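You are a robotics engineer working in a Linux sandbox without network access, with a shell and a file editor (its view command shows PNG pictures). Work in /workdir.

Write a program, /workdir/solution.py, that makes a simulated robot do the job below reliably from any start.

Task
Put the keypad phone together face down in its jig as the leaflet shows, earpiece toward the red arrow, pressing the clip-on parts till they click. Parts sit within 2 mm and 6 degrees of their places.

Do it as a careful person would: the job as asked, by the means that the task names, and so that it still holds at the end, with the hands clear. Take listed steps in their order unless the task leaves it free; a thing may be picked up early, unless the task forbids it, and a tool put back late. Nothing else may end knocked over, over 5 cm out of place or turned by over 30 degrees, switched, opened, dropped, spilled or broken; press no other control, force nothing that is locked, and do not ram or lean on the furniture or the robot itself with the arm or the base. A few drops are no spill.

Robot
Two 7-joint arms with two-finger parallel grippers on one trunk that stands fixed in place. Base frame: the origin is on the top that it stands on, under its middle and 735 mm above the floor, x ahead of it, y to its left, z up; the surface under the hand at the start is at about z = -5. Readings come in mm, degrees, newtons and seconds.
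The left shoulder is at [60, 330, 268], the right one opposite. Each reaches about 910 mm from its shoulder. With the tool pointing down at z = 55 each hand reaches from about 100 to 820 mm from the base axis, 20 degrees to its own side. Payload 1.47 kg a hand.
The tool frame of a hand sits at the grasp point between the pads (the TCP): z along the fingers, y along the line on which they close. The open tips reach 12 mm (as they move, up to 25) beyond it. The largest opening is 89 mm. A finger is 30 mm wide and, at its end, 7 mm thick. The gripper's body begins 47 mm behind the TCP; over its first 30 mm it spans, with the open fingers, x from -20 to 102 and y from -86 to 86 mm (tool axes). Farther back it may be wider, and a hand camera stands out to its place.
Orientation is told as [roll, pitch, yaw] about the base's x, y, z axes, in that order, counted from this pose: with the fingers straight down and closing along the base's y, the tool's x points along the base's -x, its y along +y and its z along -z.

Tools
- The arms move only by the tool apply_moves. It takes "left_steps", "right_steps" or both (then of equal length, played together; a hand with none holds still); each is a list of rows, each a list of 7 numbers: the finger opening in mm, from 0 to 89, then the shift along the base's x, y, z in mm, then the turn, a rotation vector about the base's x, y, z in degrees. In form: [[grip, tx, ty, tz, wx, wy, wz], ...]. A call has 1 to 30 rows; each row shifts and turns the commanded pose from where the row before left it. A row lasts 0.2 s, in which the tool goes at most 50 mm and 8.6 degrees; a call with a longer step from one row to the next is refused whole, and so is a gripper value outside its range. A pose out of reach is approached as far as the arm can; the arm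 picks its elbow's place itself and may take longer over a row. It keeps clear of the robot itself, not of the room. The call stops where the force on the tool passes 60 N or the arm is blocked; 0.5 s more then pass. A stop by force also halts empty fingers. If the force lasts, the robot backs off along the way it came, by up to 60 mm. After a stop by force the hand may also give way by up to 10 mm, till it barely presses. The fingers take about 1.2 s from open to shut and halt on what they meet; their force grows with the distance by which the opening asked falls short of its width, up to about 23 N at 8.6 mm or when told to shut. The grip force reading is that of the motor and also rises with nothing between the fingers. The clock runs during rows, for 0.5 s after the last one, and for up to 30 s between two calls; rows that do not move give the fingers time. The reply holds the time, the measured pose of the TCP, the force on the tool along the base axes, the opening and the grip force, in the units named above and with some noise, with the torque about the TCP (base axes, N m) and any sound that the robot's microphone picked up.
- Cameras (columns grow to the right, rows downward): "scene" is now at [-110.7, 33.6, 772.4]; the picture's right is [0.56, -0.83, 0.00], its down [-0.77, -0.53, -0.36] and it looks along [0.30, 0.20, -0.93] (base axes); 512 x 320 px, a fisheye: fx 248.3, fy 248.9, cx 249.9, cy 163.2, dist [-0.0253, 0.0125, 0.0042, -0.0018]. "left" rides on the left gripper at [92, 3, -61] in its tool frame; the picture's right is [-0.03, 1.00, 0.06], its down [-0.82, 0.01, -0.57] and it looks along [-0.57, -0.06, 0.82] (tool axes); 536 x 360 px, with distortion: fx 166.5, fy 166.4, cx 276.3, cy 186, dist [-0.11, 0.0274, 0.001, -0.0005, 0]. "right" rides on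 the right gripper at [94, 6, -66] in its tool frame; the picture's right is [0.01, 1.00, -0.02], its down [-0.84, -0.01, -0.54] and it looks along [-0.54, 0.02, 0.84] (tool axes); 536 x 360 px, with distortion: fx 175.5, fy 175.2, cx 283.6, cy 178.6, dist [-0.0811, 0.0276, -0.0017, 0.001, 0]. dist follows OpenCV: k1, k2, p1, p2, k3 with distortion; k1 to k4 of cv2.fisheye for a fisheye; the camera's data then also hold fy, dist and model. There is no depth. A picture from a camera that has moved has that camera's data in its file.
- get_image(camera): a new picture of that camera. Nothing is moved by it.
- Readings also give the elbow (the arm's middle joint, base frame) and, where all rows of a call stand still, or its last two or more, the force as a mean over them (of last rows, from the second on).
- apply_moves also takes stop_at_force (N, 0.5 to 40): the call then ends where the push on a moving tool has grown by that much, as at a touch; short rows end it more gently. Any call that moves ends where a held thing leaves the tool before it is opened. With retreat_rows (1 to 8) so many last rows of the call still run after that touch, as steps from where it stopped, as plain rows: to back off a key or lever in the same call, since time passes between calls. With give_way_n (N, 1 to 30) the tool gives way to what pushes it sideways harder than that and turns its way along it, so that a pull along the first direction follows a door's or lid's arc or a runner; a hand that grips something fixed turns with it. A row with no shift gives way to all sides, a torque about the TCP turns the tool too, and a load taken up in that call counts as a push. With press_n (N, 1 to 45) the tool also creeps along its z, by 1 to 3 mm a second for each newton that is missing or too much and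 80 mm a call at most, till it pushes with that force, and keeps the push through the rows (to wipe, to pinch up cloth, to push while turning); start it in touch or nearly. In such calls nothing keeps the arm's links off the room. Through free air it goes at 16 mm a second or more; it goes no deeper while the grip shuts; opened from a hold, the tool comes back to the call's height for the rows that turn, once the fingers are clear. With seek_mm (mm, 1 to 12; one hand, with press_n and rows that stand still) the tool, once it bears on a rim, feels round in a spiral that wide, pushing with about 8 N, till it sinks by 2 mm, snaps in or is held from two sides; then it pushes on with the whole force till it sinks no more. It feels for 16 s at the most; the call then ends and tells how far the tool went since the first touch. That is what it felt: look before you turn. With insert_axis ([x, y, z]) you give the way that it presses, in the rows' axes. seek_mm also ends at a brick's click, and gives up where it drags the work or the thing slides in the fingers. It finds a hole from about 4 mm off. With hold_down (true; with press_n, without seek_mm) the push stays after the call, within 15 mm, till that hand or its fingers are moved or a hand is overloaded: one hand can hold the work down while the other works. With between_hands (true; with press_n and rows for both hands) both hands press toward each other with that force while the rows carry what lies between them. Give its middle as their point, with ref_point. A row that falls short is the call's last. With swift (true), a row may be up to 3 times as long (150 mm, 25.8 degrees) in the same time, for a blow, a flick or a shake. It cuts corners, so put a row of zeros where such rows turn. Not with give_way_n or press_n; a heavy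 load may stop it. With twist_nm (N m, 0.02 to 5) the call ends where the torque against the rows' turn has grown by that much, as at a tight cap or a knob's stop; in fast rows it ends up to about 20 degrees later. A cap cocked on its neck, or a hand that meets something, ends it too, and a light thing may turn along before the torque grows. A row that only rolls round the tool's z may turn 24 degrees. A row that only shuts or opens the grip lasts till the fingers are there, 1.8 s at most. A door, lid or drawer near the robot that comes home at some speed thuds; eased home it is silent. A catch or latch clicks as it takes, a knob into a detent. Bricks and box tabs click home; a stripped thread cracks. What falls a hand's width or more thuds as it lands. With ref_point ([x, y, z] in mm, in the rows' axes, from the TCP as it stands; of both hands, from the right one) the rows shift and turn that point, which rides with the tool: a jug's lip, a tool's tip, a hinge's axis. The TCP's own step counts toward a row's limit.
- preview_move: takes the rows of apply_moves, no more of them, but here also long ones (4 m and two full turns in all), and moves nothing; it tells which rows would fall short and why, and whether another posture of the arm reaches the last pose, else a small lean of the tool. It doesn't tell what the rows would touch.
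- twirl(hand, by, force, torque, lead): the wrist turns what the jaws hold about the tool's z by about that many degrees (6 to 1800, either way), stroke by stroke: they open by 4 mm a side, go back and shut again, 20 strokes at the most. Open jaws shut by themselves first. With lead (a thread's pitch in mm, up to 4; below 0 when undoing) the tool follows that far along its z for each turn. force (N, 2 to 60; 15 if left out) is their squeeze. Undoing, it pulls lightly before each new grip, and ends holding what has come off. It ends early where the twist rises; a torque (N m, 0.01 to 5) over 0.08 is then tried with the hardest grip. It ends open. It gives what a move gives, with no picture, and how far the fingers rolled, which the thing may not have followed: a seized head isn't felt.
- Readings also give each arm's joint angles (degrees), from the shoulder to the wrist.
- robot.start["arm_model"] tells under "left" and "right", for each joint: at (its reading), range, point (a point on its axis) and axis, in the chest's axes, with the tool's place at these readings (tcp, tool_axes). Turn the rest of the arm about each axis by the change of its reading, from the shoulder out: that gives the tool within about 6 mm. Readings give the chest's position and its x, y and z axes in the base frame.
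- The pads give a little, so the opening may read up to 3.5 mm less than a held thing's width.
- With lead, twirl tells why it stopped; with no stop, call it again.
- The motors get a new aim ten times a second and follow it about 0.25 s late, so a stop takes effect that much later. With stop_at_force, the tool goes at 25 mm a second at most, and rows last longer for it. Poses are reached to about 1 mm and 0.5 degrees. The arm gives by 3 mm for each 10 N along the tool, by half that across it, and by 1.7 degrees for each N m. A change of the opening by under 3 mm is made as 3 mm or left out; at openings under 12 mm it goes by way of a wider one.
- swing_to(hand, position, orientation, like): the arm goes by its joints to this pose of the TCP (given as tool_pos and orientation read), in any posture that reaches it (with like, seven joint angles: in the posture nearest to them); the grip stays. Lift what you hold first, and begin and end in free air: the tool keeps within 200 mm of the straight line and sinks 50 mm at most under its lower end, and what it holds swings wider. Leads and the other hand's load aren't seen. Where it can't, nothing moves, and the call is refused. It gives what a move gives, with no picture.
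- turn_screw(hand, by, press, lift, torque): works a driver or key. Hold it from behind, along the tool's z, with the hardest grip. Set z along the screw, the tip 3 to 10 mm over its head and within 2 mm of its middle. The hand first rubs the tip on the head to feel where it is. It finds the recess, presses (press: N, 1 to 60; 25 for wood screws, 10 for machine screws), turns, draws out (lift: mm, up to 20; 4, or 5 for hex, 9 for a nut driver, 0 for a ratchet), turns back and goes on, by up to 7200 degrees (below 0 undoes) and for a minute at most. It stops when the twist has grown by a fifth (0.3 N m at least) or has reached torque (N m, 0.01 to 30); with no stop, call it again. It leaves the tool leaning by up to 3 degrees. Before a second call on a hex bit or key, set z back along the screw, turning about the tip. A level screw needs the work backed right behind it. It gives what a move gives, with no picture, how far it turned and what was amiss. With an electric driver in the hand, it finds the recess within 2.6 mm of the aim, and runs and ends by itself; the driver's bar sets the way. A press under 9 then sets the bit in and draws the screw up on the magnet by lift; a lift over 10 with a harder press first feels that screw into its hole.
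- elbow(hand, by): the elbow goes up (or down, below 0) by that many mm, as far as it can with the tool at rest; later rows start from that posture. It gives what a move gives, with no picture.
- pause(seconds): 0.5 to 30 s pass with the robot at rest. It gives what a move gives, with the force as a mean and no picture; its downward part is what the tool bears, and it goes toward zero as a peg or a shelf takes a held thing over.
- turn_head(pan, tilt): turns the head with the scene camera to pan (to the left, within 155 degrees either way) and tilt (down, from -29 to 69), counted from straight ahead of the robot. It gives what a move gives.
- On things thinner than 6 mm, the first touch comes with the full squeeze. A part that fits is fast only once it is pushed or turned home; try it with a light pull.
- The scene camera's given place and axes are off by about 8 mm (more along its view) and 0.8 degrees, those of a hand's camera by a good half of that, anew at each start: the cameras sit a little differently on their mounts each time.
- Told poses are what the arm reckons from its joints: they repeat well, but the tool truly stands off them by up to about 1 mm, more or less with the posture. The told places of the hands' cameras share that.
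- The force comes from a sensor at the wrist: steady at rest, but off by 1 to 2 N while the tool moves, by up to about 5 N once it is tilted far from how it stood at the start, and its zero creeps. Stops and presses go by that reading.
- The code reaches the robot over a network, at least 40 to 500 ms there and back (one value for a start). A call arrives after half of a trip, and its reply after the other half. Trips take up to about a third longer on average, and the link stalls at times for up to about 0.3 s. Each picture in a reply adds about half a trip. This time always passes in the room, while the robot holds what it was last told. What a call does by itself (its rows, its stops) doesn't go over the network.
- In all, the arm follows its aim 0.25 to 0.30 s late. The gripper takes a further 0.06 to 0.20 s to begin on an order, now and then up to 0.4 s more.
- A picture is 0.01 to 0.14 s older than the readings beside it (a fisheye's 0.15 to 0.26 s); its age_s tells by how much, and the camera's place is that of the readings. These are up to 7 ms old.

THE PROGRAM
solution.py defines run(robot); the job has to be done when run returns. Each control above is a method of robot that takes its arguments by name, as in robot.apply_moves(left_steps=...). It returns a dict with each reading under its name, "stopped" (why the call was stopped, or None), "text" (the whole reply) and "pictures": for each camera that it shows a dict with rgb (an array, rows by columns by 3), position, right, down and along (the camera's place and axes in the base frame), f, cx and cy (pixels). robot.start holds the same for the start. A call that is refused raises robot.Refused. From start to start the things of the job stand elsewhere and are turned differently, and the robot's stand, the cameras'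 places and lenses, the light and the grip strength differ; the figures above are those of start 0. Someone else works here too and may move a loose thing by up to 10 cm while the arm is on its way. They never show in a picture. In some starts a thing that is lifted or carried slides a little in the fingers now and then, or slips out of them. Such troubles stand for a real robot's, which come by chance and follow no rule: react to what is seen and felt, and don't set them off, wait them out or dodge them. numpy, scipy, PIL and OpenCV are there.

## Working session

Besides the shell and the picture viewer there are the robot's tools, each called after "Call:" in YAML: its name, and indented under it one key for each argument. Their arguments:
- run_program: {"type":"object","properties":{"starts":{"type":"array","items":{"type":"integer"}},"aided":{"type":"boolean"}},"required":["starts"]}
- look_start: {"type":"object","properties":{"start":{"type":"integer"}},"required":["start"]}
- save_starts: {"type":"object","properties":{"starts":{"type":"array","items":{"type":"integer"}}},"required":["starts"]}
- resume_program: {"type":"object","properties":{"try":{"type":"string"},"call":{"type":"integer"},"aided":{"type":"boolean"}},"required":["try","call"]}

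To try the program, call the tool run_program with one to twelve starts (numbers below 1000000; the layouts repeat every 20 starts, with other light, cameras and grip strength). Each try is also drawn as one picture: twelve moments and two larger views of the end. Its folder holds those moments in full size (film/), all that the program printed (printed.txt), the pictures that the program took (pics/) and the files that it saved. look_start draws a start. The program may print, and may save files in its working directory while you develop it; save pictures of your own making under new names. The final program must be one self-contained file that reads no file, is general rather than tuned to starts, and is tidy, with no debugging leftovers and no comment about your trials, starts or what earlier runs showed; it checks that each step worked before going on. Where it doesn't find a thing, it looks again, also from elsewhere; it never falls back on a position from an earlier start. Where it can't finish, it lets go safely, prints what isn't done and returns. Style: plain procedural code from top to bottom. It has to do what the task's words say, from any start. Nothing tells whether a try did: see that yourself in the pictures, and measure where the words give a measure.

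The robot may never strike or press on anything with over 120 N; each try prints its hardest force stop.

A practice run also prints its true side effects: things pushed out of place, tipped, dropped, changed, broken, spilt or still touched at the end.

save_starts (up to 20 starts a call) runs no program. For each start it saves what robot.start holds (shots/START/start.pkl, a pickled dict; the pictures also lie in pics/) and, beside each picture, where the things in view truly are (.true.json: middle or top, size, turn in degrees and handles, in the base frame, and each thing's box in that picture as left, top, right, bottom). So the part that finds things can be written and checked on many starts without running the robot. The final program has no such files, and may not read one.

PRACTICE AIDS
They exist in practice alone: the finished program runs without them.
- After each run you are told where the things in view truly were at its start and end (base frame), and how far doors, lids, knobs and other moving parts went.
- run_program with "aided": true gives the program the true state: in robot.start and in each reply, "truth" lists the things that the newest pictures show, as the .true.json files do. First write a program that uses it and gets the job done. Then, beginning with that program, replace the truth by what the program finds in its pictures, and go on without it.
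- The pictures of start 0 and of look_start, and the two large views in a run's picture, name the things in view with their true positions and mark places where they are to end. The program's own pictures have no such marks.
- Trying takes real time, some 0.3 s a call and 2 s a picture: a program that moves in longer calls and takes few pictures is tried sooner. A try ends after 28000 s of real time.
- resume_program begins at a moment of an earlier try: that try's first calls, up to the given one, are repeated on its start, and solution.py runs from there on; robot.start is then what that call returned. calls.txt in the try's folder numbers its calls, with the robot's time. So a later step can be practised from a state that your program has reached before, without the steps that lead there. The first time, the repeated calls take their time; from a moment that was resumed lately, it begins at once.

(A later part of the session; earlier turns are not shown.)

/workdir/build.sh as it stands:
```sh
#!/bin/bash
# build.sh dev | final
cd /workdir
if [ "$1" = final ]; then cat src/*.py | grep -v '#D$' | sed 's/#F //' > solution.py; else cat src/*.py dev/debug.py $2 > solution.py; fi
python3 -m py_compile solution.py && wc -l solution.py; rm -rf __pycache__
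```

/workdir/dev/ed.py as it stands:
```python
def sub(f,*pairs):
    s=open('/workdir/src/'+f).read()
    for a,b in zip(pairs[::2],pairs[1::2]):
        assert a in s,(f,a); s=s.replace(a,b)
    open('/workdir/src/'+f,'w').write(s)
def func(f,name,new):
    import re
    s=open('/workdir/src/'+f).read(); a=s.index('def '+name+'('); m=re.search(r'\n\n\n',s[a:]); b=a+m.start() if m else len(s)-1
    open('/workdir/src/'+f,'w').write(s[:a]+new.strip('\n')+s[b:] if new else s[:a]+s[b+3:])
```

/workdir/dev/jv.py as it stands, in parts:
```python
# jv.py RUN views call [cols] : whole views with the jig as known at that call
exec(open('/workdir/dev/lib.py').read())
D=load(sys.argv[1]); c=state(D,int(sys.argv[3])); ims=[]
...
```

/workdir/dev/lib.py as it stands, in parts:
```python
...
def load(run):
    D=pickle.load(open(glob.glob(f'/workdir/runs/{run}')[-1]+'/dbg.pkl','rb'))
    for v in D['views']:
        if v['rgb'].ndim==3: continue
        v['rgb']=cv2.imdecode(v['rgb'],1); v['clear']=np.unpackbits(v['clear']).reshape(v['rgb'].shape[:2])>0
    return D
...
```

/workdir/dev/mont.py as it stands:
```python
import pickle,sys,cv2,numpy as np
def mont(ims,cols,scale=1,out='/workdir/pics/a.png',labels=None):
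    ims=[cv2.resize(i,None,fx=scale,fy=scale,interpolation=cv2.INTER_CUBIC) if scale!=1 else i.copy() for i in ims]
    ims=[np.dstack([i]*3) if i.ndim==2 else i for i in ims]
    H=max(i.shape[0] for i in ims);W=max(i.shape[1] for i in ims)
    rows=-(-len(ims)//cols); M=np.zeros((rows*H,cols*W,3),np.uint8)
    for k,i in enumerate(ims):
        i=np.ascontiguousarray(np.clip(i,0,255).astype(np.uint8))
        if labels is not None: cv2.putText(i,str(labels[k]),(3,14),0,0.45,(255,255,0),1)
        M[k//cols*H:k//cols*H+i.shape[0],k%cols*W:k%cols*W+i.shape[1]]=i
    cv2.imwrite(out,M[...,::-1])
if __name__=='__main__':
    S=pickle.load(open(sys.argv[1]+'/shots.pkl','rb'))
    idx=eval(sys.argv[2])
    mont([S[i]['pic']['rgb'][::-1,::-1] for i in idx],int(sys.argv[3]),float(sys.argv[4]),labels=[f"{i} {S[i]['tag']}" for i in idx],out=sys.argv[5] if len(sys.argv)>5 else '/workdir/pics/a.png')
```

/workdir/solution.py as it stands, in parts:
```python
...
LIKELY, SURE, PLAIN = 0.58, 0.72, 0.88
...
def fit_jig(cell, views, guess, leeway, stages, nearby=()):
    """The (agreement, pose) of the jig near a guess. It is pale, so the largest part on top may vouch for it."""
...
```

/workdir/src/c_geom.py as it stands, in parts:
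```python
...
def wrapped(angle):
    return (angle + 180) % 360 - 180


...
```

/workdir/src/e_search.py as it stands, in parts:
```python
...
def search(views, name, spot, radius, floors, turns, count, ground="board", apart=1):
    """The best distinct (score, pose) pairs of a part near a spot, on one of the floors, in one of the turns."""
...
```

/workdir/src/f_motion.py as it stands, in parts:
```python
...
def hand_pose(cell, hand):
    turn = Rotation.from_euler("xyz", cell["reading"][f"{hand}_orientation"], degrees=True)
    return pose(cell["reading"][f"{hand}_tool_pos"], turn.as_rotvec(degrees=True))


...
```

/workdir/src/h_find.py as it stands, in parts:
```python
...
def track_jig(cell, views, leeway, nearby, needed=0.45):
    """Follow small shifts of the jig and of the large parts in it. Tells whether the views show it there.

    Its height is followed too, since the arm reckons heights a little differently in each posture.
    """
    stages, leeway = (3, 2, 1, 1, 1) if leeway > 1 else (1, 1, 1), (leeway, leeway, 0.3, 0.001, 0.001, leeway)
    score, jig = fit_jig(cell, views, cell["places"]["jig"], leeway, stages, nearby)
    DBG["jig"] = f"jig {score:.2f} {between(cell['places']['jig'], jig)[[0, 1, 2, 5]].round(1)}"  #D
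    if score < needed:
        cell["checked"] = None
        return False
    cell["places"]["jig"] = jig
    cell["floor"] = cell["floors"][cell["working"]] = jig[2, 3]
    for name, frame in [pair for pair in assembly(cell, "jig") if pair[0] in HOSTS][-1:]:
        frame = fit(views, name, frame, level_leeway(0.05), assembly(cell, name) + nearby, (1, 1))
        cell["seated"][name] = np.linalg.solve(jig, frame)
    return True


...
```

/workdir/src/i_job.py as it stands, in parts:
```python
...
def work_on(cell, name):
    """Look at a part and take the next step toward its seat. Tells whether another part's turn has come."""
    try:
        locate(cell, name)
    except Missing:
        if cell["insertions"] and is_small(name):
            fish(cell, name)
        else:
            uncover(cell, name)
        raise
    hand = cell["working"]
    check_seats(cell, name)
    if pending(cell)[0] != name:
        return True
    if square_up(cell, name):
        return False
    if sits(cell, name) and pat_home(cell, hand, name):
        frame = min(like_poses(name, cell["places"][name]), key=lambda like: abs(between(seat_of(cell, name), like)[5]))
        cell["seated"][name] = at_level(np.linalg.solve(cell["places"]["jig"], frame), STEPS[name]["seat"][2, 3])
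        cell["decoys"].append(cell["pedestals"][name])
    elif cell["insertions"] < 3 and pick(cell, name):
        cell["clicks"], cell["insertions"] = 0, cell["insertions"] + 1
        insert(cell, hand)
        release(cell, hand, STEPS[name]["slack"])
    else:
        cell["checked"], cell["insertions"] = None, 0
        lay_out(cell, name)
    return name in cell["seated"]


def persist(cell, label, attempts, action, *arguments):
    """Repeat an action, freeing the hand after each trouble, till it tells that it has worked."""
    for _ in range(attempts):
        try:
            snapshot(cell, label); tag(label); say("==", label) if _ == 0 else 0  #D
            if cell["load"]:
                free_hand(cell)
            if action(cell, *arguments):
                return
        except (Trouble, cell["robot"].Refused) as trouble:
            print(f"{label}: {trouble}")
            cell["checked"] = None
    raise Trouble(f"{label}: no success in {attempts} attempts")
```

```bash
cd /workdir && for r in runs/05[0-4]* runs/063*; do if grep -q 'square up' $r/printed.txt || [ $r = runs/050_start501 ]; then echo $r; awk '/== circuit/{f=1} /== ringer/{f=0} f' $r/printed.txt | grep -E 'locate|square|grip|sight|blocked' | head -6 | cut -c1-130; fi; done
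```

```text
runs/050_start501
[392 v64] locate circuit board left 0.79 [ 289.6 -151.4   12.3  -95.5    0.2] foot 7.84  
[398 v64] grip left 50.0 [0.4 1.  0.1] 3.0
[402 v65]   sight jig 0.60 [-0.2  0.   1.1 -0.1] held [-0.1  0.1 -0.1 -0.1 -0.1 -0.2] [0.73 0.74]  
[433 v67] locate circuit board left 0.78 [321.3 -41.6  31.8 -84.7   0.3] foot 27.19  jig 0.79 [-2.2 -0.1 -1.   0. ]
[438 v67] grip left 50.0 [ 0.3 -0.2 -0.1] 0.0
[440 v68]   sight jig 0.87 [ 0.1 -0.1 -0.1 -0. ] held [ 0.2 -0.2  0.   0.3 -0.1 -0.1] [0.76 0.76]  
runs/051_start509
[388 v1] locate circuit board left 0.87 [294.3 -84.1  12.5 105.6   0.3] foot 8.89  
[406 v1] grip left 50.0 [ 0.1 -1.3  2.1] 5.0
[418 v5] locate circuit board left 0.9 [295.9 -89.6  12.3 107.    0.3] foot 8.55  
[422 v5] square up 20 [ 0.  -0.1 -0.6 -0.1  0.1 -0.2] [-0.2 -0.4  0.5]
[431 v7] locate circuit board left 0.91 [295.9 -89.9  12.4  85.4   0.1] foot 8.62  
[441 v7] grip left 50.0 [0.1 0.2 0.2] 1.0
runs/052_start402
[426 v1] locate circuit board left 0.81 [ 294.   -98.    11.7 -102.5    0.4] foot 8.97  
[431 v1] square up -19 [ 0.1 -0.6 -0.2  0.2 -0.1 -0.1] [ 0.2  0.2 -0.1]
[440 v3] locate circuit board left 0.82 [294.9 -97.4  11.9 -82.3   0.3] foot 9.12  
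[446 v3] grip left 49.9 [-0.3  0.3  0. ] 1.0
[450 v4]   sight jig 0.90 [-0.  -0.1  0.5  0.1] held [-0.3 -0.2  0.4 -0.3 -0.  -0.1] [0.79 0.8 ]  
[460 v6] locate circuit board left 0.84 [324.3  19.2  27.1 -84.1   0.5] foot 24.28  jig 0.93 [ 0.2 -0.1 -0.4 -0.1]
runs/054_start509
[388 v1] locate circuit board left 0.86 [294.3 -84.2  12.5 105.6   0.3] foot 8.98  
[393 v1] square up 19 [-0.  -0.  -0.3  0.3  0.1  0.2] [-0.1 -0.4  0.6]
[401 v3] locate circuit board left 0.9 [294.7 -84.8  12.5  86.4   0.2] foot 8.97  
[413 v3] grip left 50.0 [-0.3 -0.3  0.1] 1.0
[417 v4]   sight jig 0.90 [-0.   0.1  0.5  0.1] held [ 0.3 -0.2  0.2 -0.5 -0.4  0. ] [0.83 0.83]  
[431 v6] locate circuit board left 0.86 [340.1  22.   27.8 -92.5   0.1] foot 24.03  jig 0.94 [-0.3 -0.4 -0.3 -0. ]
runs/063_start601
[490 v80] locate circuit board left 0.84 [ 289.1 -151.2   13.6  -95.6    0.6] foot 8.57  
[495 v80] square up -11 [ 0.1  0.   0.2 -0.  -0.  -0.1] [ 0.3  0.1 -0.5]
[503 v82] locate circuit board left 0.88 [ 289.4 -151.3   13.9  -84.3    0.7] foot 8.92  
[509 v82] grip left 50.1 [0.  0.2 0.3] 0.0
[513 v83]   sight jig 0.87 [ 0.2  0.1  0.1 -0.3] held [ 0.2 -0.2  0.2 -0.2 -0.3 -0.2] [0.86 0.87]  
[526 v85] locate circuit board left 0.89 [321.5 -40.8  29.5 -85.    0.5] foot 24.54  jig 0.91 [ 0.1  0.  -0.2  0. ]
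runs/063_start610
[387 v66] locate circuit board right 0.81 [ 290.3 -151.8   17.   -78.5    0.4] foot 8.71  
[392 v66] square up 16 [ 0.   0.2 -0.1  0.2  0.1 -0.2] [ 0.3  0.4 -0.5]
[400 v68] locate circuit board right 0.86 [ 280.9 -150.    17.3 -101.     0.7] foot 8.95  
[408 v68] grip right 50.1 [ 0.2  0.1 -0.2] 0.0
[412 v69]   sight jig 0.59 [ 0.5 -0.1  0.1 -0.2] held [ 0.1 -0.3  0.1 -0.2 -0.2 -0.1] [0.8  0.79]  
[443 v71] locate circuit board right 0.87 [335.6 -43.9  36.3 -95.2   0.6] foot 28.0  jig 0.68 [ 0.5  3.4 -0.2  0.6]
runs/063_start612
[405 v70] locate circuit board right 0.9 [ 301.6 -123.    15.5   69.1    0.1] foot 8.31  
[410 v70] square up -15 [-0.3  0.  -0.  -0.1 -0.   0.1] [ 0.4 -0.8  0.3]
[418 v72] locate circuit board right 0.89 [ 301.8 -123.3   15.5   84.9    0.2] foot 8.35  
[436 v72] grip right 49.9 [-0.3  0.2  0.9] 1.0
[450 v76] locate circuit board right 0.85 [354.7 -15.3  30.9 -96.2   0.3] foot 23.79  jig 0.86 [-0.2 -0.4 -0.2 -0.1]
runs/063_start613
[401 v70] locate circuit board left 0.89 [ 305.9 -148.3    8.9   86.1    0.6] foot 8.81  
[406 v70] square up -8 [-0.5 -0.1  0.1 -0.2  0.1  0.1] [-0.3  0.3  1. ]
[414 v72] locate circuit board left 0.9 [ 305.4 -148.2    8.7   95.1    0.6] foot 8.62  
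[420 v72] grip left 50.0 [ 0.3  0.1 -0. ] 2.0
[424 v73]   sight jig 0.69 [-0.2  0.1  1.3  0.1] held [-0.1  0.   0.2  0.2  0.   0.1] [0.84 0.85]  
[437 v75] locate circuit board left 0.88 [334.9 -35.1  24.5 -85.2   0.1] foot 23.74  jig 0.68 [ 0.3  0.1 -0.7 -0. ]
runs/063_start614
[470 v77] locate circuit board left 0.85 [239.  -91.7  14.6 100.8   0.3] foot 8.82  
[475 v77] square up 11 [ 0.6  0.6  0.  -0.1 -0.2  0.1] [-0.1  0.2 -0.1]
[483 v79] locate circuit board left 0.86 [238.7 -91.3  14.3  89.6   0.1] foot 8.51  
[491 v79] grip left 49.9 [-0.1 -0.3  0.1] 0.0
[495 v80]   sight jig 0.84 [ 0.4  0.1  0.3 -0.3] held [ 0.1 -0.7  0.3  0.  -0.3 -0.1] [0.77 0.79]  
[508 v82] locate circuit board left 0.81 [280.   26.5  30.1 -90.4   0.3] foot 24.2  jig 0.80 [ 0.2  0.  -0.3  0.1]
```

```bash
cd /workdir && python3 - <<'E'
exec(open('/workdir/dev/ed.py').read())
sub('h_find.py','''    score, jig = fit_jig(cell, views, cell["places"]["jig"], leeway, stages, nearby)
''','''    score, jig = fit_jig(cell, views, cell["places"]["jig"], leeway, stages, nearby)
    if score < SURE:
        farther = fit_jig(cell, views, jig, (4, 4, 0.3, 0.001, 0.001, 2), (4, 3, 2, 2, 1, 1), nearby)
        if farther[0] > score + 0.13:
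            score, jig = farther
''')
E
./build.sh final; python3 -m pyflakes solution.py 2>&1 | head; awk 'length>120' solution.py | head; grep -n -E '#D|#F|DBG|say\(|truth|snapshot|tag\(|keep\(|pickle|open\(' solution.py; python3 -c "
import solution" ; grep -n '#' solution.py | cut -c1-150
```

```text
1791 solution.py
python3.13: No module named pyflakes
11:# ---------------------------------------------------------------- shapes of the parts
12:# A part's frame: x across the phone, y toward the earpiece, z up from the part's foot (mm).
135:# ---------------------------------------------------------------- poses and projection
247:# ---------------------------------------------------------------- the steps of the leaflet
284:# ---------------------------------------------------------------- fitting a shape to pictures
382:    # Sun, shade and glare can reverse an edge between two pale faces.
385:    # Edges that are better explained without the part speak against it.
475:# ---------------------------------------------------------------- searching pictures for a part
569:# ---------------------------------------------------------------- moving the arms
570:# A hand's frame lies at its TCP and has the base's axes while roll, pitch and yaw are zero:
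571:# the fingers hang along -z and close along y, and the camera stands toward -x.
678:        # The arm misses its aim within its play; gentle descents learn by how much, other moves only what is beyond.
710:    # The hand sags on the way, the more so the farther the arm has to swing.
760:# ---------------------------------------------------------------- pictures and calibration
905:# ---------------------------------------------------------------- finding the parts
1189:    # Any dark edge looks a little like a small part on its side.
1208:# ---------------------------------------------------------------- keeping clear of things
1249:# ---------------------------------------------------------------- taking, carrying and setting down
1567:# ---------------------------------------------------------------- putting a part in
1585:    # One picture hardly tells how far off a small load is, so it is taken to have slid the shortest way.
1604:    # Clips, or fingers that land on the shell's rim, stop a part short: then only the aim tells that it is right.
1670:        # By now the jig may stand anywhere but on a pedestal.
1745:# ---------------------------------------------------------------- the job
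1768:        # The arms: the last reply, the hand at work, what it holds, how wide that is, and the clicks heard.
1771:        # The cameras, the board's height as each arm reckons it, and the hand that has measured the jig last.
1773:        # Where things lie on the bench, the parts whose pedestals may be elsewhere, and where parts sit in the jig.
1775:        # What has been tried: spots to lay parts on, poses out of reach or blocked, and misleading sights.
```

```bash
cd /workdir; python3 - <<'E'
import json,glob
d=json.load(open(glob.glob('/workdir/shots/0/pics/*scene.true.json')[0]))
for t in (d if isinstance(d,list) else d['things']):
    if 'key' in t['name'] and 'keypad' not in t['name'] or 'camera' in t['name']: print(t)
E
cat > /tmp/t6.py <<'E'
exec(open('/workdir/dev/lib.py').read())
import re
for f in sorted(glob.glob('/workdir/runs/04[4579]*/dbg.pkl')+glob.glob('/workdir/runs/050*/dbg.pkl')+glob.glob('/workdir/runs/063*/dbg.pkl')):
    D=pickle.load(open(f,'rb')); L={n:r for n,_,_,r in D['log']}; T={}; cur=None
    for l in open(f.replace('dbg.pkl','printed.txt')):
        m=re.search(r'== (.*)',l)
        if m: cur=m.group(1)
        m=re.match(r'\[(\d+) v\d+\] grip (\w+)',l)
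        if m: h=m.group(2); y0=L[int(m.group(1))][h+'_orientation'][2]
        m=re.match(r'\[(\d+) v\d+\] +sight',l)
        if m and cur.endswith(' key'): T.setdefault(cur[:3],[]).append(round(wrapped(L[int(m.group(1))][h+'_orientation'][2]-y0)))
    s=int(f.split('/')[-2].split('start')[1]); print(s,s%20,T)
E
python3 /tmp/t6.py
```

```text
{'name': 'round menu key', 'centre': [267.0, 308.0, 15.0], 'size': [19.0, 19.0, 8.0], 'yaw': -97.0, 'tilt': 0, 'foot_top_z': [11.0, 19.0]}
{'name': 'green call key', 'centre': [322.0, 301.0, 15.0], 'size': [13.0, 12.0, 8.0], 'yaw': -97.0, 'tilt': 0, 'foot_top_z': [11.0, 19.0]}
{'name': 'red call key', 'centre': [376.0, 295.0, 15.0], 'size': [13.0, 12.0, 8.0], 'yaw': -97.0, 'tilt': 0, 'foot_top_z': [11.0, 19.0]}
{'name': 'camera', 'centre': [378.0, -90.0, 14.0], 'size': [12.0, 12.0, 6.0], 'yaw': 65.0, 'tilt': 0, 'foot_top_z': [11.0, 17.0]}Traceback (most recent call last):
  File "/tmp/t6.py", line 11, in <module>
    if m and cur.endswith(' key'): T.setdefault(cur[:3],[]).append(round(wrapped(L[int(m.group(1))][h+'_orientation'][2]-y0)))
                                                                                 ~~~~~~~~~~~~~~~~~~^^^^^^^^^^^^^^^^^^
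KeyError: 'left_orientation'
```

```bash
cd /workdir && sed -i "s/round(wrapped(L\[int(m.group(1))\]/round(wrapped(L[int(m.group(1))-1]/" /tmp/t6.py && python3 /tmp/t6.py | sort -k2 -n
```

```text
200 0 {'red': [0], 'gre': [0], 'rou': [0]}
500 0 {'red': [0], 'gre': [0], 'rou': [1]}
201 1 {'red': [0], 'gre': [0], 'rou': [0]}
501 1 {'red': [0], 'gre': [1], 'rou': [-1]}
601 1 {'red': [0], 'gre': [0], 'rou': [0]}
302 2 {'red': [0], 'gre': [1], 'rou': [-1]}
402 2 {'red': [0], 'gre': [0], 'rou': [-1]}
103 3 {'red': [0], 'gre': [0], 'rou': [-1]}
503 3 {'red': [0], 'gre': [-1], 'rou': [-1]}
204 4 {'red': [0], 'gre': [0], 'rou': [-5]}
504 4 {'red': [0], 'gre': [0], 'rou': [-3]}
305 5 {'red': [0], 'gre': [1, 1], 'rou': [-7]}
505 5 {'red': [0], 'gre': [0], 'rou': [-5]}
206 6 {}
406 6 {'red': [0], 'gre': [0], 'rou': [-1]}
307 7 {'red': [0], 'gre': [0], 'rou': [-8]}
407 7 {'red': [0, 2], 'gre': [0], 'rou': [-7]}
108 8 {'red': [0], 'gre': [0], 'rou': [-1]}
608 8 {'red': [0], 'gre': [0], 'rou': [0]}
309 9 {'red': [0, 0], 'gre': [0], 'rou': [1]}
509 9 {'red': [0], 'gre': [-1], 'rou': [0]}
110 10 {'red': [0], 'gre': [0], 'rou': [0]}
610 10 {'red': [0], 'gre': [0], 'rou': [-1]}
211 11 {'red': [0, 0], 'gre': [0], 'rou': [0]}
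411 11 {'red': [0], 'gre': [0], 'rou': [0]}
112 12 {'red': [0], 'gre': [0], 'rou': [1]}
612 12 {'red': [0], 'gre': [0], 'rou': [0]}
313 13 {'red': [0], 'gre': [0], 'rou': [-1]}
513 13 {'red': [1], 'gre': [0], 'rou': [0, 1]}
613 13 {'red': [0], 'gre': [0], 'rou': [0]}
314 14 {'red': [0], 'gre': [0], 'rou': [-23]}
514 14 {'red': [0], 'gre': [1], 'rou': [-24]}
614 14 {'red': [0], 'gre': [0], 'rou': [-25]}
115 15 {'red': [0], 'gre': [-1], 'rou': [0]}
615 15 {'red': [0], 'gre': [0], 'rou': [-1]}
316 16 {'red': [0], 'gre': [-1], 'rou': [1]}
416 16 {'red': [0], 'gre': [0], 'rou': [-2]}
217 17 {'red': [0, 0], 'gre': [0], 'rou': [-1]}
318 18 {'red': [0], 'gre': [0], 'rou': [0]}
418 18 {'red': [0], 'gre': [0], 'rou': [-1]}
119 19 {'red': [0, -90], 'gre': [0], 'rou': [0]}
619 19 {'red': [1], 'gre': [2], 'rou': [-2]}
```

```bash
cd /workdir && cat > dev/lint.py <<'E'
import ast,builtins,collections
src=open('/workdir/solution.py').read(); t=ast.parse(src)
top=set()
for n in t.body:
    if isinstance(n,(ast.FunctionDef,ast.ClassDef)): top.add(n.name)
    elif isinstance(n,(ast.Import,ast.ImportFrom)): top|={(a.asname or a.name) for a in n.names}
    elif isinstance(n,ast.Assign): top|={x.id for tg in n.targets for x in ast.walk(tg) if isinstance(x,ast.Name)}
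loads=collections.Counter(x.id for x in ast.walk(t) if isinstance(x,ast.Name) and isinstance(x.ctx,ast.Load))
print('unused top',[n for n in top if not loads[n]])
for f in t.body:
    if isinstance(f,ast.FunctionDef):
        st={x.id for x in ast.walk(f) if isinstance(x,ast.Name) and isinstance(x.ctx,ast.Store)}|{x.arg for x in ast.walk(f) if isinstance(x,ast.arg)}|{x.name for x in ast.walk(f) if isinstance(x,(ast.FunctionDef,ast.ExceptHandler)) and x is not f and x.name}
        ld={x.id for x in ast.walk(f) if isinstance(x,ast.Name) and isinstance(x.ctx,ast.Load)}
        if st-ld-{'_'}: print(f.name,'unused',st-ld-{'_'})
        if ld-st-top-set(dir(builtins)): print(f.name,'undefined',ld-st-top-set(dir(builtins)))
        if st&top: print(f.name,'shadows',st&top)
E
python3 dev/lint.py; tail -48 solution.py
```

```text
unused top ['run']
draw shadows {'lower', 'sight'}
straighten shadows {'lower'}
rests shadows {'solid'}
pushes shadows {'solid'}

# ---------------------------------------------------------------- the job

def look_round(cell):
    """Calibrate the cameras of both hands and note where the parts lie."""
    views = []
    for hand in ("right", "left"):
        if hand not in cell["mount"]:
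            calibrate(cell, hand)
        cell.setdefault("bench", cell["places"]["jig"])
        views += sweep(cell, hand, True)
    survey(cell, views, STEPS)
    return True


def withdraw(cell):
    """Take both hands clear of the bench."""
    for hand in hands_in_turn(cell):
        park(cell, hand)
    return True


def run(robot):
    cell = {
        # The arms: the last reply, the hand at work, what it holds, how wide that is, and the clicks heard.
        "robot": robot, "reading": robot.start, "grip": dict.fromkeys(SIDES, 89), "working": None, "load": None,
        "width": 0, "clicks": 0, "insertions": 0,
        # The cameras, the board's height as each arm reckons it, and the hand that has measured the jig last.
        "mount": {}, "blur": dict.fromkeys(SIDES, 0.9), "floor": TABLE_Z + 8, "floors": {}, "checked": None,
        # Where things lie on the bench, the parts whose pedestals may be elsewhere, and where parts sit in the jig.
        "places": {}, "pedestals": {}, "strays": set(), "seated": {"jig": np.eye(4)},
        # What has been tried: spots to lay parts on, poses out of reach or blocked, and misleading sights.
        "spots": [], "barred": [], "bumps": [], "decoys": [], "suspects": [], "sought": set(), "handled": set()}
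    cell["aim"] = {hand: hand_pose(cell, hand) for hand in SIDES}
    try:
        persist(cell, "parking", 3, withdraw)
        persist(cell, "looking round", 4, look_round)
        for _ in range(2 * len(STEPS)):
            for name in pending(cell)[:1]:
                cell["clicks"] = cell["insertions"] = 0
                persist(cell, name, 24, work_on, name)
    except Trouble as trouble:
        print(f"Giving up ({trouble}).")
    print("Not put in: " + ", ".join(pending(cell)) if pending(cell) else "The phone is put together.")
    try:
        persist(cell, "parking", 3, withdraw)
    except Trouble:
        print("The hands could not be taken clear.")
```

```bash
cd /workdir && python3 - <<'E'
exec(open('/workdir/dev/ed.py').read())
import re
def ren(f,fn,pairs):
    s=open('src/'+f).read(); a=s.index('def '+fn+'('); b=s.find('\n\n\n',a); b=len(s) if b<0 else b
    body=s[a:b]; q=body.index('"""',body.index('"""')+3)
    code=body[q:]
    for o,n in pairs: code=re.sub(r'\b'+o+r'\b',n,code)
    open('src/'+f,'w').write(s[:a]+body[:q]+code+s[b:])
ren('c_geom.py','draw',[('lower','below'),('upper','above'),('sight','viewer')])
ren('f_motion.py','straighten',[('lower','forearm')])
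ren('h_find.py','rests',[('solid','bulk')])
ren('i_job.py','pushes',[('solid','bulk')])
sub('i_job.py','''        cell["decoys"].append(cell["pedestals"][name])
''','''        cell["decoys"].append(cell["pedestals"][name])
        print(f"The {name} has clicked home." if cell["clicks"] else f"The {name} is in place.")
''','''    """Repeat an action, freeing the hand after each trouble, till it tells that it has worked."""
''','''    """Repeat an action, freeing the hand after each trouble, till it tells that it has worked.

    Pictures that show nothing to fit a shape to (a ValueError) count as a trouble too.
    """
''','except (Trouble, cell["robot"].Refused) as trouble','except (Trouble, ValueError, cell["robot"].Refused) as trouble')
E
./build.sh final; python3 dev/lint.py; awk 'length>120' solution.py; python3 -c "import solution"; rm -rf __pycache__
```

```text
1795 solution.py
unused top ['run']
```

Call:
run_program:
  starts: [716,718,717,702,706,707,711,700,703,704,705,709]

```text
start 716: the program ran to its end; ended at 1203 s after 805 calls; force stops 0; side effects: none; picture: runs/064_start716/film.png
truly, at the start (base frame, mm): front shell middle [277.0, 105.0, 12.0], turned -93.0 degrees; display middle [225.0, 227.0, 10.0], turned -179.0 degrees; keypad middle [303.0, 208.0, 10.0], turned -87.0 degrees; round menu key middle [231.0, 282.0, 10.0], turned -92.0 degrees; green call key middle [286.0, 280.0, 10.0], turned -92.0 degrees; red call key middle [341.0, 278.0, 10.0], turned -92.0 degrees; earpiece middle [368.0, 203.0, 9.0], turned 87.0 degrees; green circuit board middle [255.0, -103.0, 9.0], turned 88.0 degrees; camera middle [375.0, -102.0, 10.0], turned 109.0 degrees; ringer speaker middle [380.0, -173.0, 9.0], turned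 -86.0 degrees; rear frame middle [250.0, -282.0, 13.0], turned 89.0 degrees; small battery middle [376.0, -260.0, 10.0], turned 161.0 degrees; orange back cover middle [275.0, -199.0, 11.0], turned 90.0 degrees; keypad phone leaflet middle [574.0, -6.0, 116.0], turned -92.0 degrees; phone jig middle [301.0, 4.0, 8.0], turned -92.0 degrees; keypad phone parts board middle [306.0, 4.0, 2.0], turned -92.0 degrees
truly, at the end (base frame, mm): front shell middle [301.0, 4.0, 20.0], turned -92.0 degrees; camera middle [346.0, 3.0, 28.0], turned 88.0 degrees; ringer speaker middle [259.0, 6.0, 27.0], turned -92.0 degrees; rear frame middle [301.0, 4.0, 26.0], turned -92.0 degrees; small battery middle [303.0, 4.0, 31.0], turned -92.0 degrees; orange back cover middle [301.0, 4.0, 32.0], turned -92.0 degrees
The front shell is in place.
The red call key is in place.
The green call key is in place.
The round menu key is in place.
The keypad is in place.
The display is in place.
The earpiece is in place.
The circuit board is in place.
ringer speaker: stopped in row 1 (left hand): the held thing left the tool; the commanded pose is now the measured one
The ringer speaker has clicked home.
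The camera has clicked home.
The rear frame has clicked home.
battery: stopped in row 21 (right hand): the held thing left the tool; the commanded pose is now the measured one
The battery has clicked home.
The back cover has clicked home.
The phone is put together.

start 718: the program ran to its end; ended at 1428 s after 888 calls; force stops 0; side effects: none; picture: runs/064_start718/film.png
truly, at the start (base frame, mm): front shell middle [350.0, 62.0, 13.0], turned 90.0 degrees; display middle [293.0, 158.0, 11.0], turned -98.0 degrees; keypad middle [368.0, 155.0, 11.0], turned -87.0 degrees; round menu key middle [295.0, 229.0, 11.0], turned -92.0 degrees; green call key middle [350.0, 227.0, 11.0], turned -92.0 degrees; red call key middle [405.0, 225.0, 11.0], turned -92.0 degrees; earpiece middle [430.0, 154.0, 10.0], turned 73.0 degrees; green circuit board middle [322.0, -164.0, 9.0], turned -88.0 degrees; camera middle [443.0, -156.0, 10.0], turned -92.0 degrees; ringer speaker middle [448.0, -227.0, 10.0], turned 59.0 degrees; rear frame middle [330.0, -158.0, 15.0], turned 95.0 degrees; small battery middle [452.0, -311.0, 10.0], turned -175.0 degrees; orange back cover middle [312.0, -331.0, 12.0], turned 88.0 degrees; keypad phone leaflet middle [640.0, -57.0, 115.0], turned -92.0 degrees; phone jig middle [366.0, -49.0, 9.0], turned -92.0 degrees; keypad phone parts board middle [371.0, -49.0, 3.0], turned -92.0 degrees
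truly, at the end (base frame, mm): front shell middle [367.0, -48.0, 21.0], turned -92.0 degrees; display middle [395.0, -50.0, 19.0], turned -92.0 degrees; keypad middle [333.0, -47.0, 19.0], turned -92.0 degrees; green call key middle [362.0, -65.0, 19.0], turned -92.0 degrees; green circuit board middle [367.0, -48.0, 25.0], turned -92.0 degrees; camera middle [412.0, -50.0, 28.0], turned -92.0 degrees; ringer speaker middle [325.0, -47.0, 28.0], turned 88.0 degrees; rear frame middle [367.0, -48.0, 26.0], turned -92.0 degrees; small battery middle [369.0, -48.0, 31.0], turned -92.0 degrees; orange back cover middle [367.0, -48.0, 32.0], turned -92.0 degrees; label feeder middle [321.0, 738.0, 27.0], turned -130.0 degrees
The front shell is in place.
The red call key is in place.
The green call key is in place.
The round menu key is in place.
The keypad is in place.
The display is in place.
The earpiece is in place.
circuit board: the circuit board is nowhere to be seen
The circuit board is in place.
The ringer speaker has clicked home.
camera: stopped in row 13 (right hand): the held thing left the tool; the commanded pose is now the measured one
The camera has clicked home.
The rear frame has clicked home.
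The battery has clicked home.
The back cover has clicked home.
The phone is put together.

start 717: the program ran to its end; ended at 1276 s after 720 calls; force stops 0; side effects: none; picture: runs/064_start717/film.png
truly, at the start (base frame, mm): front shell middle [309.0, 154.0, 18.0], turned -84.0 degrees; display middle [273.0, 236.0, 17.0], turned -101.0 degrees; keypad middle [348.0, 228.0, 17.0], turned -90.0 degrees; round menu key middle [280.0, 306.0, 17.0], turned -95.0 degrees; green call key middle [334.0, 301.0, 17.0], turned -95.0 degrees; red call key middle [389.0, 296.0, 17.0], turned -95.0 degrees; earpiece middle [413.0, 219.0, 16.0], turned 95.0 degrees; green circuit board middle [287.0, -79.0, 15.0], turned -91.0 degrees; camera middle [403.0, -84.0, 16.0], turned 89.0 degrees; ringer speaker middle [410.0, -158.0, 16.0], turned 82.0 degrees; rear frame middle [275.0, -170.0, 19.0], turned -101.0 degrees; small battery middle [404.0, -246.0, 16.0], turned 142.0 degrees; orange back cover middle [254.0, -264.0, 17.0], turned 86.0 degrees; phone jig middle [333.0, 25.0, 14.0], turned -95.0 degrees; keypad phone parts board middle [338.0, 24.0, 8.0], turned -95.0 degrees; keypad phone leaflet middle [612.0, 62.0, 129.0], turned -96.0 degrees
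truly, at the end (base frame, mm): front shell middle [333.0, 25.0, 26.0], turned -95.0 degrees; rear frame middle [333.0, 25.0, 32.0], turned -95.0 degrees; orange back cover middle [333.0, 25.0, 38.0], turned -95.0 degrees
The front shell is in place.
The red call key is in place.
The green call key is in place.
The round menu key is in place.
The keypad is in place.
The display is in place.
The earpiece is in place.
The circuit board is in place.
The ringer speaker has clicked home.
The camera has clicked home.
The rear frame has clicked home.
The battery has clicked home.
The back cover has clicked home.
The phone is put together.

start 702: the program ran to its end; ended at 1305 s after 773 calls; force stops 0; side effects: none; picture: runs/064_start702/film.png
truly, at the start (base frame, mm): front shell middle [280.0, 120.0, 13.0], turned 98.0 degrees; display middle [234.0, 200.0, 12.0], turned 90.0 degrees; keypad middle [298.0, 221.0, 12.0], turned -79.0 degrees; round menu key middle [216.0, 284.0, 12.0], turned -84.0 degrees; green call key middle [271.0, 290.0, 12.0], turned -84.0 degrees; red call key middle [325.0, 296.0, 12.0], turned -84.0 degrees; earpiece middle [362.0, 226.0, 11.0], turned 114.0 degrees; green circuit board middle [296.0, -98.0, 10.0], turned -102.0 degrees; camera middle [414.0, -78.0, 11.0], turned 107.0 degrees; ringer speaker middle [434.0, -145.0, 11.0], turned -76.0 degrees; rear frame middle [318.0, -185.0, 14.0], turned 102.0 degrees; small battery middle [443.0, -234.0, 11.0], turned -167.0 degrees; orange back cover middle [317.0, -272.0, 12.0], turned 96.0 degrees; keypad phone leaflet middle [598.0, 69.0, 121.0], turned -84.0 degrees; phone jig middle [325.0, 19.0, 9.0], turned -84.0 degrees; keypad phone parts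 board middle [330.0, 20.0, 3.0], turned -84.0 degrees
truly, at the end (base frame, mm): front shell middle [326.0, 19.0, 21.0], turned -84.0 degrees; green circuit board middle [326.0, 19.0, 26.0], turned -84.0 degrees; camera middle [371.0, 24.0, 29.0], turned -174.0 degrees; ringer speaker middle [284.0, 15.0, 29.0], turned -84.0 degrees; rear frame middle [326.0, 19.0, 27.0], turned -84.0 degrees; small battery middle [328.0, 19.0, 32.0], turned -84.0 degrees; orange back cover middle [326.0, 19.0, 33.0], turned -84.0 degrees
The front shell is in place.
The red call key is in place.
The green call key is in place.
The round menu key is in place.
The keypad is in place.
The display is in place.
The earpiece is in place.
The circuit board is in place.
The ringer speaker has clicked home.
camera: stopped in row 5 (left hand): the held thing left the tool; the commanded pose is now the measured one
The camera has clicked home.
The rear frame has clicked home.
The battery has clicked home.
The back cover has clicked home.
The phone is put together.

start 706: the program ran to its end; ended at 1217 s after 730 calls; force stops 0; side effects: none; picture: runs/064_start706/film.png
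truly, at the start (base frame, mm): front shell middle [264.0, 105.0, 12.0], turned 96.0 degrees; display middle [220.0, 196.0, 10.0], turned 20.0 degrees; keypad middle [299.0, 190.0, 10.0], turned -80.0 degrees; round menu key middle [218.0, 255.0, 10.0], turned -85.0 degrees; green call key middle [273.0, 259.0, 10.0], turned -85.0 degrees; red call key middle [328.0, 264.0, 10.0], turned -85.0 degrees; earpiece middle [365.0, 197.0, 9.0], turned -97.0 degrees; green circuit board middle [289.0, -128.0, 8.0], turned -81.0 degrees; camera middle [410.0, -110.0, 10.0], turned -85.0 degrees; ringer speaker middle [424.0, -175.0, 9.0], turned -74.0 degrees; rear frame middle [298.0, -215.0, 13.0], turned -99.0 degrees; small battery middle [437.0, -266.0, 10.0], turned 29.0 degrees; orange back cover middle [306.0, -303.0, 11.0], turned 95.0 degrees; phone jig middle [321.0, -13.0, 8.0], turned -85.0 degrees; keypad phone parts board middle [326.0, -12.0, 2.0], turned -85.0 degrees; keypad phone leaflet middle [599.0, -10.0, 116.0], turned -87.0 degrees
truly, at the end (base frame, mm): front shell middle [323.0, -12.0, 20.0], turned -85.0 degrees; green circuit board middle [323.0, -12.0, 24.0], turned -85.0 degrees; camera middle [368.0, -9.0, 28.0], turned -85.0 degrees; ringer speaker middle [281.0, -16.0, 27.0], turned -85.0 degrees; rear frame middle [323.0, -12.0, 26.0], turned -85.0 degrees; small battery middle [325.0, -12.0, 31.0], turned -86.0 degrees; orange back cover middle [323.0, -12.0, 32.0], turned -85.0 degrees
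The front shell is in place.
The red call key is in place.
The green call key is in place.
The round menu key is in place.
The keypad is in place.
The display is in place.
The earpiece is in place.
The circuit board is in place.
The ringer speaker has clicked home.
The camera has clicked home.
The rear frame has clicked home.
The battery has clicked home.
The back cover has clicked home.
The phone is put together.

start 707: the program ran to its end; ended at 1273 s after 761 calls; force stops 0; side effects: none; picture: runs/064_start707/film.png
truly, at the start (base frame, mm): front shell middle [261.0, 136.0, 17.0], turned 86.0 degrees; display middle [215.0, 213.0, 15.0], turned -98.0 degrees; keypad middle [290.0, 211.0, 15.0], turned -87.0 degrees; round menu key middle [217.0, 284.0, 15.0], turned -92.0 degrees; green call key middle [272.0, 283.0, 15.0], turned -92.0 degrees; red call key middle [327.0, 281.0, 15.0], turned -92.0 degrees; earpiece middle [355.0, 211.0, 14.0], turned 99.0 degrees; green circuit board middle [248.0, -100.0, 13.0], turned 69.0 degrees; camera middle [362.0, -100.0, 14.0], turned 87.0 degrees; ringer speaker middle [370.0, -176.0, 14.0], turned -102.0 degrees; rear frame middle [252.0, -188.0, 18.0], turned 90.0 degrees; small battery middle [366.0, -258.0, 14.0], turned -34.0 degrees; orange back cover middle [248.0, -279.0, 16.0], turned 85.0 degrees; keypad phone leaflet middle [561.0, -2.0, 119.0], turned -92.0 degrees; phone jig middle [288.0, 7.0, 13.0], turned -92.0 degrees; keypad phone parts board middle [293.0, 7.0, 7.0], turned -92.0 degrees
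truly, at the end (base frame, mm): front shell middle [288.0, 6.0, 25.0], turned -92.0 degrees; rear frame middle [288.0, 6.0, 30.0], turned -91.0 degrees; orange back cover middle [288.0, 6.0, 36.0], turned -91.0 degrees
The front shell is in place.
The red call key is in place.
The green call key is in place.
The round menu key is in place.
The keypad is in place.
The display is in place.
The earpiece is in place.
The circuit board is in place.
The ringer speaker has clicked home.
The camera has clicked home.
The rear frame has clicked home.
The battery has clicked home.
The back cover has clicked home.
The phone is put together.

start 711: the program ran to its end; ended at 1590 s after 941 calls; force stops 0; side effects: none; picture: runs/064_start711/film.png
truly, at the start (base frame, mm): front shell middle [308.0, 104.0, 14.0], turned 101.0 degrees; display middle [259.0, 186.0, 12.0], turned -75.0 degrees; keypad middle [322.0, 187.0, 12.0], turned -83.0 degrees; round menu key middle [245.0, 256.0, 12.0], turned -88.0 degrees; green call key middle [300.0, 258.0, 12.0], turned -88.0 degrees; red call key middle [355.0, 259.0, 12.0], turned -88.0 degrees; earpiece middle [385.0, 189.0, 11.0], turned 77.0 degrees; green circuit board middle [298.0, -129.0, 10.0], turned -92.0 degrees; camera middle [416.0, -122.0, 11.0], turned -113.0 degrees; ringer speaker middle [427.0, -191.0, 11.0], turned -83.0 degrees; rear frame middle [289.0, -216.0, 15.0], turned 91.0 degrees; small battery middle [427.0, -274.0, 11.0], turned -11.0 degrees; orange back cover middle [297.0, -308.0, 12.0], turned 96.0 degrees; phone jig middle [333.0, -16.0, 10.0], turned -88.0 degrees; keypad phone parts board middle [338.0, -16.0, 4.0], turned -88.0 degrees; keypad phone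 leaflet middle [606.0, -8.0, 115.0], turned -88.0 degrees
truly, at the end (base frame, mm): front shell middle [333.0, -17.0, 22.0], turned -88.0 degrees; green circuit board middle [333.0, -17.0, 26.0], turned -88.0 degrees; camera middle [378.0, -16.0, 29.0], turned -87.0 degrees; ringer speaker middle [291.0, -18.0, 29.0], turned -88.0 degrees; rear frame middle [333.0, -17.0, 27.0], turned -88.0 degrees; small battery middle [335.0, -17.0, 32.0], turned -88.0 degrees; orange back cover middle [333.0, -17.0, 33.0], turned -88.0 degrees
The front shell is in place.
The red call key is in place.
The green call key is in place.
round menu key: the round menu key is nowhere to be seen
The round menu key is in place.
The keypad is in place.
The display is in place.
The earpiece is in place.
The circuit board is in place.
The ringer speaker has clicked home.
The camera has clicked home.
The rear frame has clicked home.
The battery has clicked home.
The back cover has clicked home.
The phone is put together.

start 700: the program ran to its end; ended at 1015 s after 694 calls; force stops 0; side effects: none; picture: runs/064_start700/film.png
truly, at the start (base frame, mm): front shell middle [300.0, 143.0, 17.0], turned 91.0 degrees; display middle [258.0, 249.0, 15.0], turned 103.0 degrees; keypad middle [333.0, 228.0, 15.0], turned -92.0 degrees; round menu key middle [267.0, 308.0, 15.0], turned -97.0 degrees; green call key middle [322.0, 301.0, 15.0], turned -97.0 degrees; red call key middle [376.0, 295.0, 15.0], turned -97.0 degrees; earpiece middle [398.0, 221.0, 14.0], turned -97.0 degrees; green circuit board middle [258.0, -82.0, 13.0], turned -94.0 degrees; camera middle [378.0, -90.0, 14.0], turned 65.0 degrees; ringer speaker middle [387.0, -163.0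, 14.0], turned 68.0 degrees; rear frame middle [250.0, -169.0, 18.0], turned 83.0 degrees; small battery middle [368.0, -246.0, 15.0], turned 7.0 degrees; orange back cover middle [231.0, -251.0, 16.0], turned -96.0 degrees; keypad phone leaflet middle [584.0, -23.0, 128.0], turned -96.0 degrees; phone jig middle [314.0, 25.0, 13.0], turned -97.0 degrees; keypad phone parts board middle [319.0, 25.0, 7.0], turned -97.0 degrees
truly, at the end (base frame, mm): front shell middle [313.0, 26.0, 25.0], turned -97.0 degrees; camera middle [358.0, 21.0, 32.0], turned 83.0 degrees; rear frame middle [313.0, 26.0, 31.0], turned -97.0 degrees; orange back cover middle [313.0, 26.0, 37.0], turned -97.0 degrees
The front shell is in place.
The red call key is in place.
The green call key is in place.
The round menu key is in place.
The keypad is in place.
The display is in place.
The earpiece is in place.
The circuit board is in place.
The ringer speaker has clicked home.
The camera has clicked home.
The rear frame has clicked home.
The battery has clicked home.
The back cover has clicked home.
The phone is put together.

start 703: the program ran to its end; ended at 1078 s after 650 calls; force stops 0; side effects: none; picture: runs/064_start703/film.png
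truly, at the start (base frame, mm): front shell middle [316.0, 119.0, 18.0], turned 91.0 degrees; display middle [285.0, 223.0, 16.0], turned -102.0 degrees; keypad middle [360.0, 214.0, 16.0], turned -91.0 degrees; round menu key middle [293.0, 293.0, 16.0], turned -96.0 degrees; green call key middle [348.0, 287.0, 16.0], turned -96.0 degrees; red call key middle [402.0, 281.0, 16.0], turned -96.0 degrees; earpiece middle [426.0, 209.0, 15.0], turned -120.0 degrees; green circuit board middle [295.0, -95.0, 14.0], turned 77.0 degrees; camera middle [410.0, -102.0, 15.0], turned -96.0 degrees; ringer speaker middle [408.0, -175.0, 15.0], turned 119.0 degrees; rear frame middle [280.0, -183.0, 18.0], turned 84.0 degrees; small battery middle [399.0, -258.0, 15.0], turned -9.0 degrees; orange back cover middle [270.0, -271.0, 16.0], turned 84.0 degrees; keypad phone leaflet middle [614.0, -19.0, 120.0], turned -96.0 degrees; phone jig middle [342.0, 11.0, 13.0], turned -96.0 degrees; keypad phone parts board middle [347.0, 10.0, 7.0], turned -96.0 degrees
truly, at the end (base frame, mm): front shell middle [343.0, 11.0, 26.0], turned -96.0 degrees; rear frame middle [343.0, 11.0, 31.0], turned -96.0 degrees; orange back cover middle [343.0, 11.0, 37.0], turned -96.0 degrees
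The front shell is in place.
The red call key is in place.
The green call key is in place.
The round menu key is in place.
The keypad is in place.
The display is in place.
The earpiece is in place.
The circuit board is in place.
The ringer speaker has clicked home.
The camera has clicked home.
The rear frame has clicked home.
The battery has clicked home.
The back cover has clicked home.
The phone is put together.

start 704: the program ran to its end; ended at 1169 s after 708 calls; force stops 0; side effects: none; picture: runs/064_start704/film.png
truly, at the start (base frame, mm): front shell middle [275.0, 137.0, 21.0], turned 96.0 degrees; display middle [226.0, 223.0, 19.0], turned -93.0 degrees; keypad middle [301.0, 227.0, 19.0], turned -82.0 degrees; round menu key middle [223.0, 294.0, 19.0], turned -87.0 degrees; green call key middle [278.0, 297.0, 19.0], turned -87.0 degrees; red call key middle [333.0, 299.0, 19.0], turned -87.0 degrees; earpiece middle [364.0, 232.0, 18.0], turned 103.0 degrees; green circuit board middle [279.0, -86.0, 17.0], turned 78.0 degrees; camera middle [398.0, -81.0, 19.0], turned 111.0 degrees; ringer speaker middle [415.0, -146.0, 18.0], turned -113.0 degrees; rear frame middle [284.0, -179.0, 22.0], turned -97.0 degrees; small battery middle [412.0, -239.0, 19.0], turned 177.0 degrees; orange back cover middle [292.0, -271.0, 20.0], turned 92.0 degrees; keypad phone leaflet middle [589.0, 36.0, 129.0], turned -89.0 degrees; phone jig middle [315.0, 23.0, 17.0], turned -87.0 degrees; keypad phone parts board middle [320.0, 23.0, 11.0], turned -87.0 degrees
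truly, at the end (base frame, mm): front shell middle [316.0, 23.0, 29.0], turned -87.0 degrees; green circuit board middle [316.0, 23.0, 33.0], turned -87.0 degrees; ringer speaker middle [274.0, 21.0, 36.0], turned -87.0 degrees; rear frame middle [316.0, 23.0, 35.0], turned -87.0 degrees; small battery middle [318.0, 23.0, 40.0], turned -87.0 degrees; orange back cover middle [316.0, 23.0, 41.0], turned -87.0 degrees
The front shell is in place.
The red call key is in place.
The green call key is in place.
The round menu key is in place.
The keypad is in place.
The display is in place.
The earpiece is in place.
The circuit board is in place.
The ringer speaker has clicked home.
The camera has clicked home.
The rear frame has clicked home.
The battery has clicked home.
The back cover has clicked home.
The phone is put together.

start 705: the program ran to its end; ended at 1357 s after 767 calls; force stops 0; side effects: none; picture: runs/064_start705/film.png
truly, at the start (base frame, mm): front shell middle [266.0, 106.0, 21.0], turned -84.0 degrees; display middle [214.0, 209.0, 19.0], turned -94.0 degrees; keypad middle [289.0, 211.0, 19.0], turned -83.0 degrees; round menu key middle [212.0, 280.0, 19.0], turned -88.0 degrees; green call key middle [267.0, 282.0, 19.0], turned -88.0 degrees; red call key middle [322.0, 283.0, 19.0], turned -88.0 degrees; earpiece middle [351.0, 213.0, 18.0], turned 98.0 degrees; green circuit board middle [262.0, -109.0, 18.0], turned -101.0 degrees; camera middle [383.0, -95.0, 19.0], turned -88.0 degrees; ringer speaker middle [395.0, -162.0, 18.0], turned -49.0 degrees; rear frame middle [265.0, -194.0, 22.0], turned 92.0 degrees; small battery middle [401.0, -249.0, 19.0], turned -4.0 degrees; orange back cover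 middle [268.0, -281.0, 20.0], turned 92.0 degrees; keypad phone leaflet middle [570.0, 8.0, 129.0], turned -88.0 degrees; phone jig middle [300.0, 8.0, 17.0], turned -88.0 degrees; keypad phone parts board middle [305.0, 8.0, 11.0], turned -88.0 degrees
truly, at the end (base frame, mm): front shell middle [300.0, 9.0, 29.0], turned -88.0 degrees; rear frame middle [300.0, 9.0, 35.0], turned -88.0 degrees; orange back cover middle [300.0, 9.0, 41.0], turned -88.0 degrees
The front shell is in place.
The red call key is in place.
The green call key is in place.
The round menu key is in place.
The keypad is in place.
The display is in place.
The earpiece is in place.
The circuit board is in place.
The ringer speaker has clicked home.
The camera has clicked home.
The rear frame has clicked home.
The battery has clicked home.
The back cover has clicked home.
The phone is put together.

start 709: the program ran to its end; ended at 1162 s after 690 calls; force stops 0; side effects: none; picture: runs/064_start709/film.png
truly, at the start (base frame, mm): front shell middle [327.0, 121.0, 16.0], turned -91.0 degrees; display middle [272.0, 230.0, 14.0], turned -99.0 degrees; keypad middle [347.0, 225.0, 14.0], turned -88.0 degrees; round menu key middle [276.0, 301.0, 14.0], turned -93.0 degrees; green call key middle [331.0, 297.0, 14.0], turned -93.0 degrees; red call key middle [386.0, 294.0, 14.0], turned -93.0 degrees; earpiece middle [414.0, 222.0, 13.0], turned -130.0 degrees; green circuit board middle [294.0, -85.0, 12.0], turned 105.0 degrees; camera middle [413.0, -88.0, 13.0], turned -93.0 degrees; ringer speaker middle [415.0, -159.0, 13.0], turned 69.0 degrees; rear frame middle [288.0, -176.0, 17.0], turned 87.0 degrees; small battery middle [411.0,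 -246.0, 13.0], turned -170.0 degrees; orange back cover middle [292.0, -263.0, 15.0], turned 89.0 degrees; keypad phone leaflet middle [607.0, 7.0, 123.0], turned -93.0 degrees; phone jig middle [340.0, 21.0, 12.0], turned -93.0 degrees; keypad phone parts board middle [345.0, 21.0, 6.0], turned -93.0 degrees
truly, at the end (base frame, mm): front shell middle [339.0, 22.0, 24.0], turned -93.0 degrees; green circuit board middle [339.0, 22.0, 28.0], turned -93.0 degrees; camera middle [384.0, 19.0, 31.0], turned -93.0 degrees; ringer speaker middle [297.0, 24.0, 31.0], turned 87.0 degrees; rear frame middle [339.0, 22.0, 29.0], turned -93.0 degrees; orange back cover middle [339.0, 22.0, 35.0], turned -93.0 degrees
The front shell is in place.
The red call key is in place.
The green call key is in place.
The round menu key is in place.
The keypad is in place.
The display is in place.
The earpiece is in place.
The circuit board is in place.
The ringer speaker has clicked home.
The camera has clicked home.
The rear frame has clicked home.
The battery has clicked home.
The back cover has clicked home.
The phone is put together.
```

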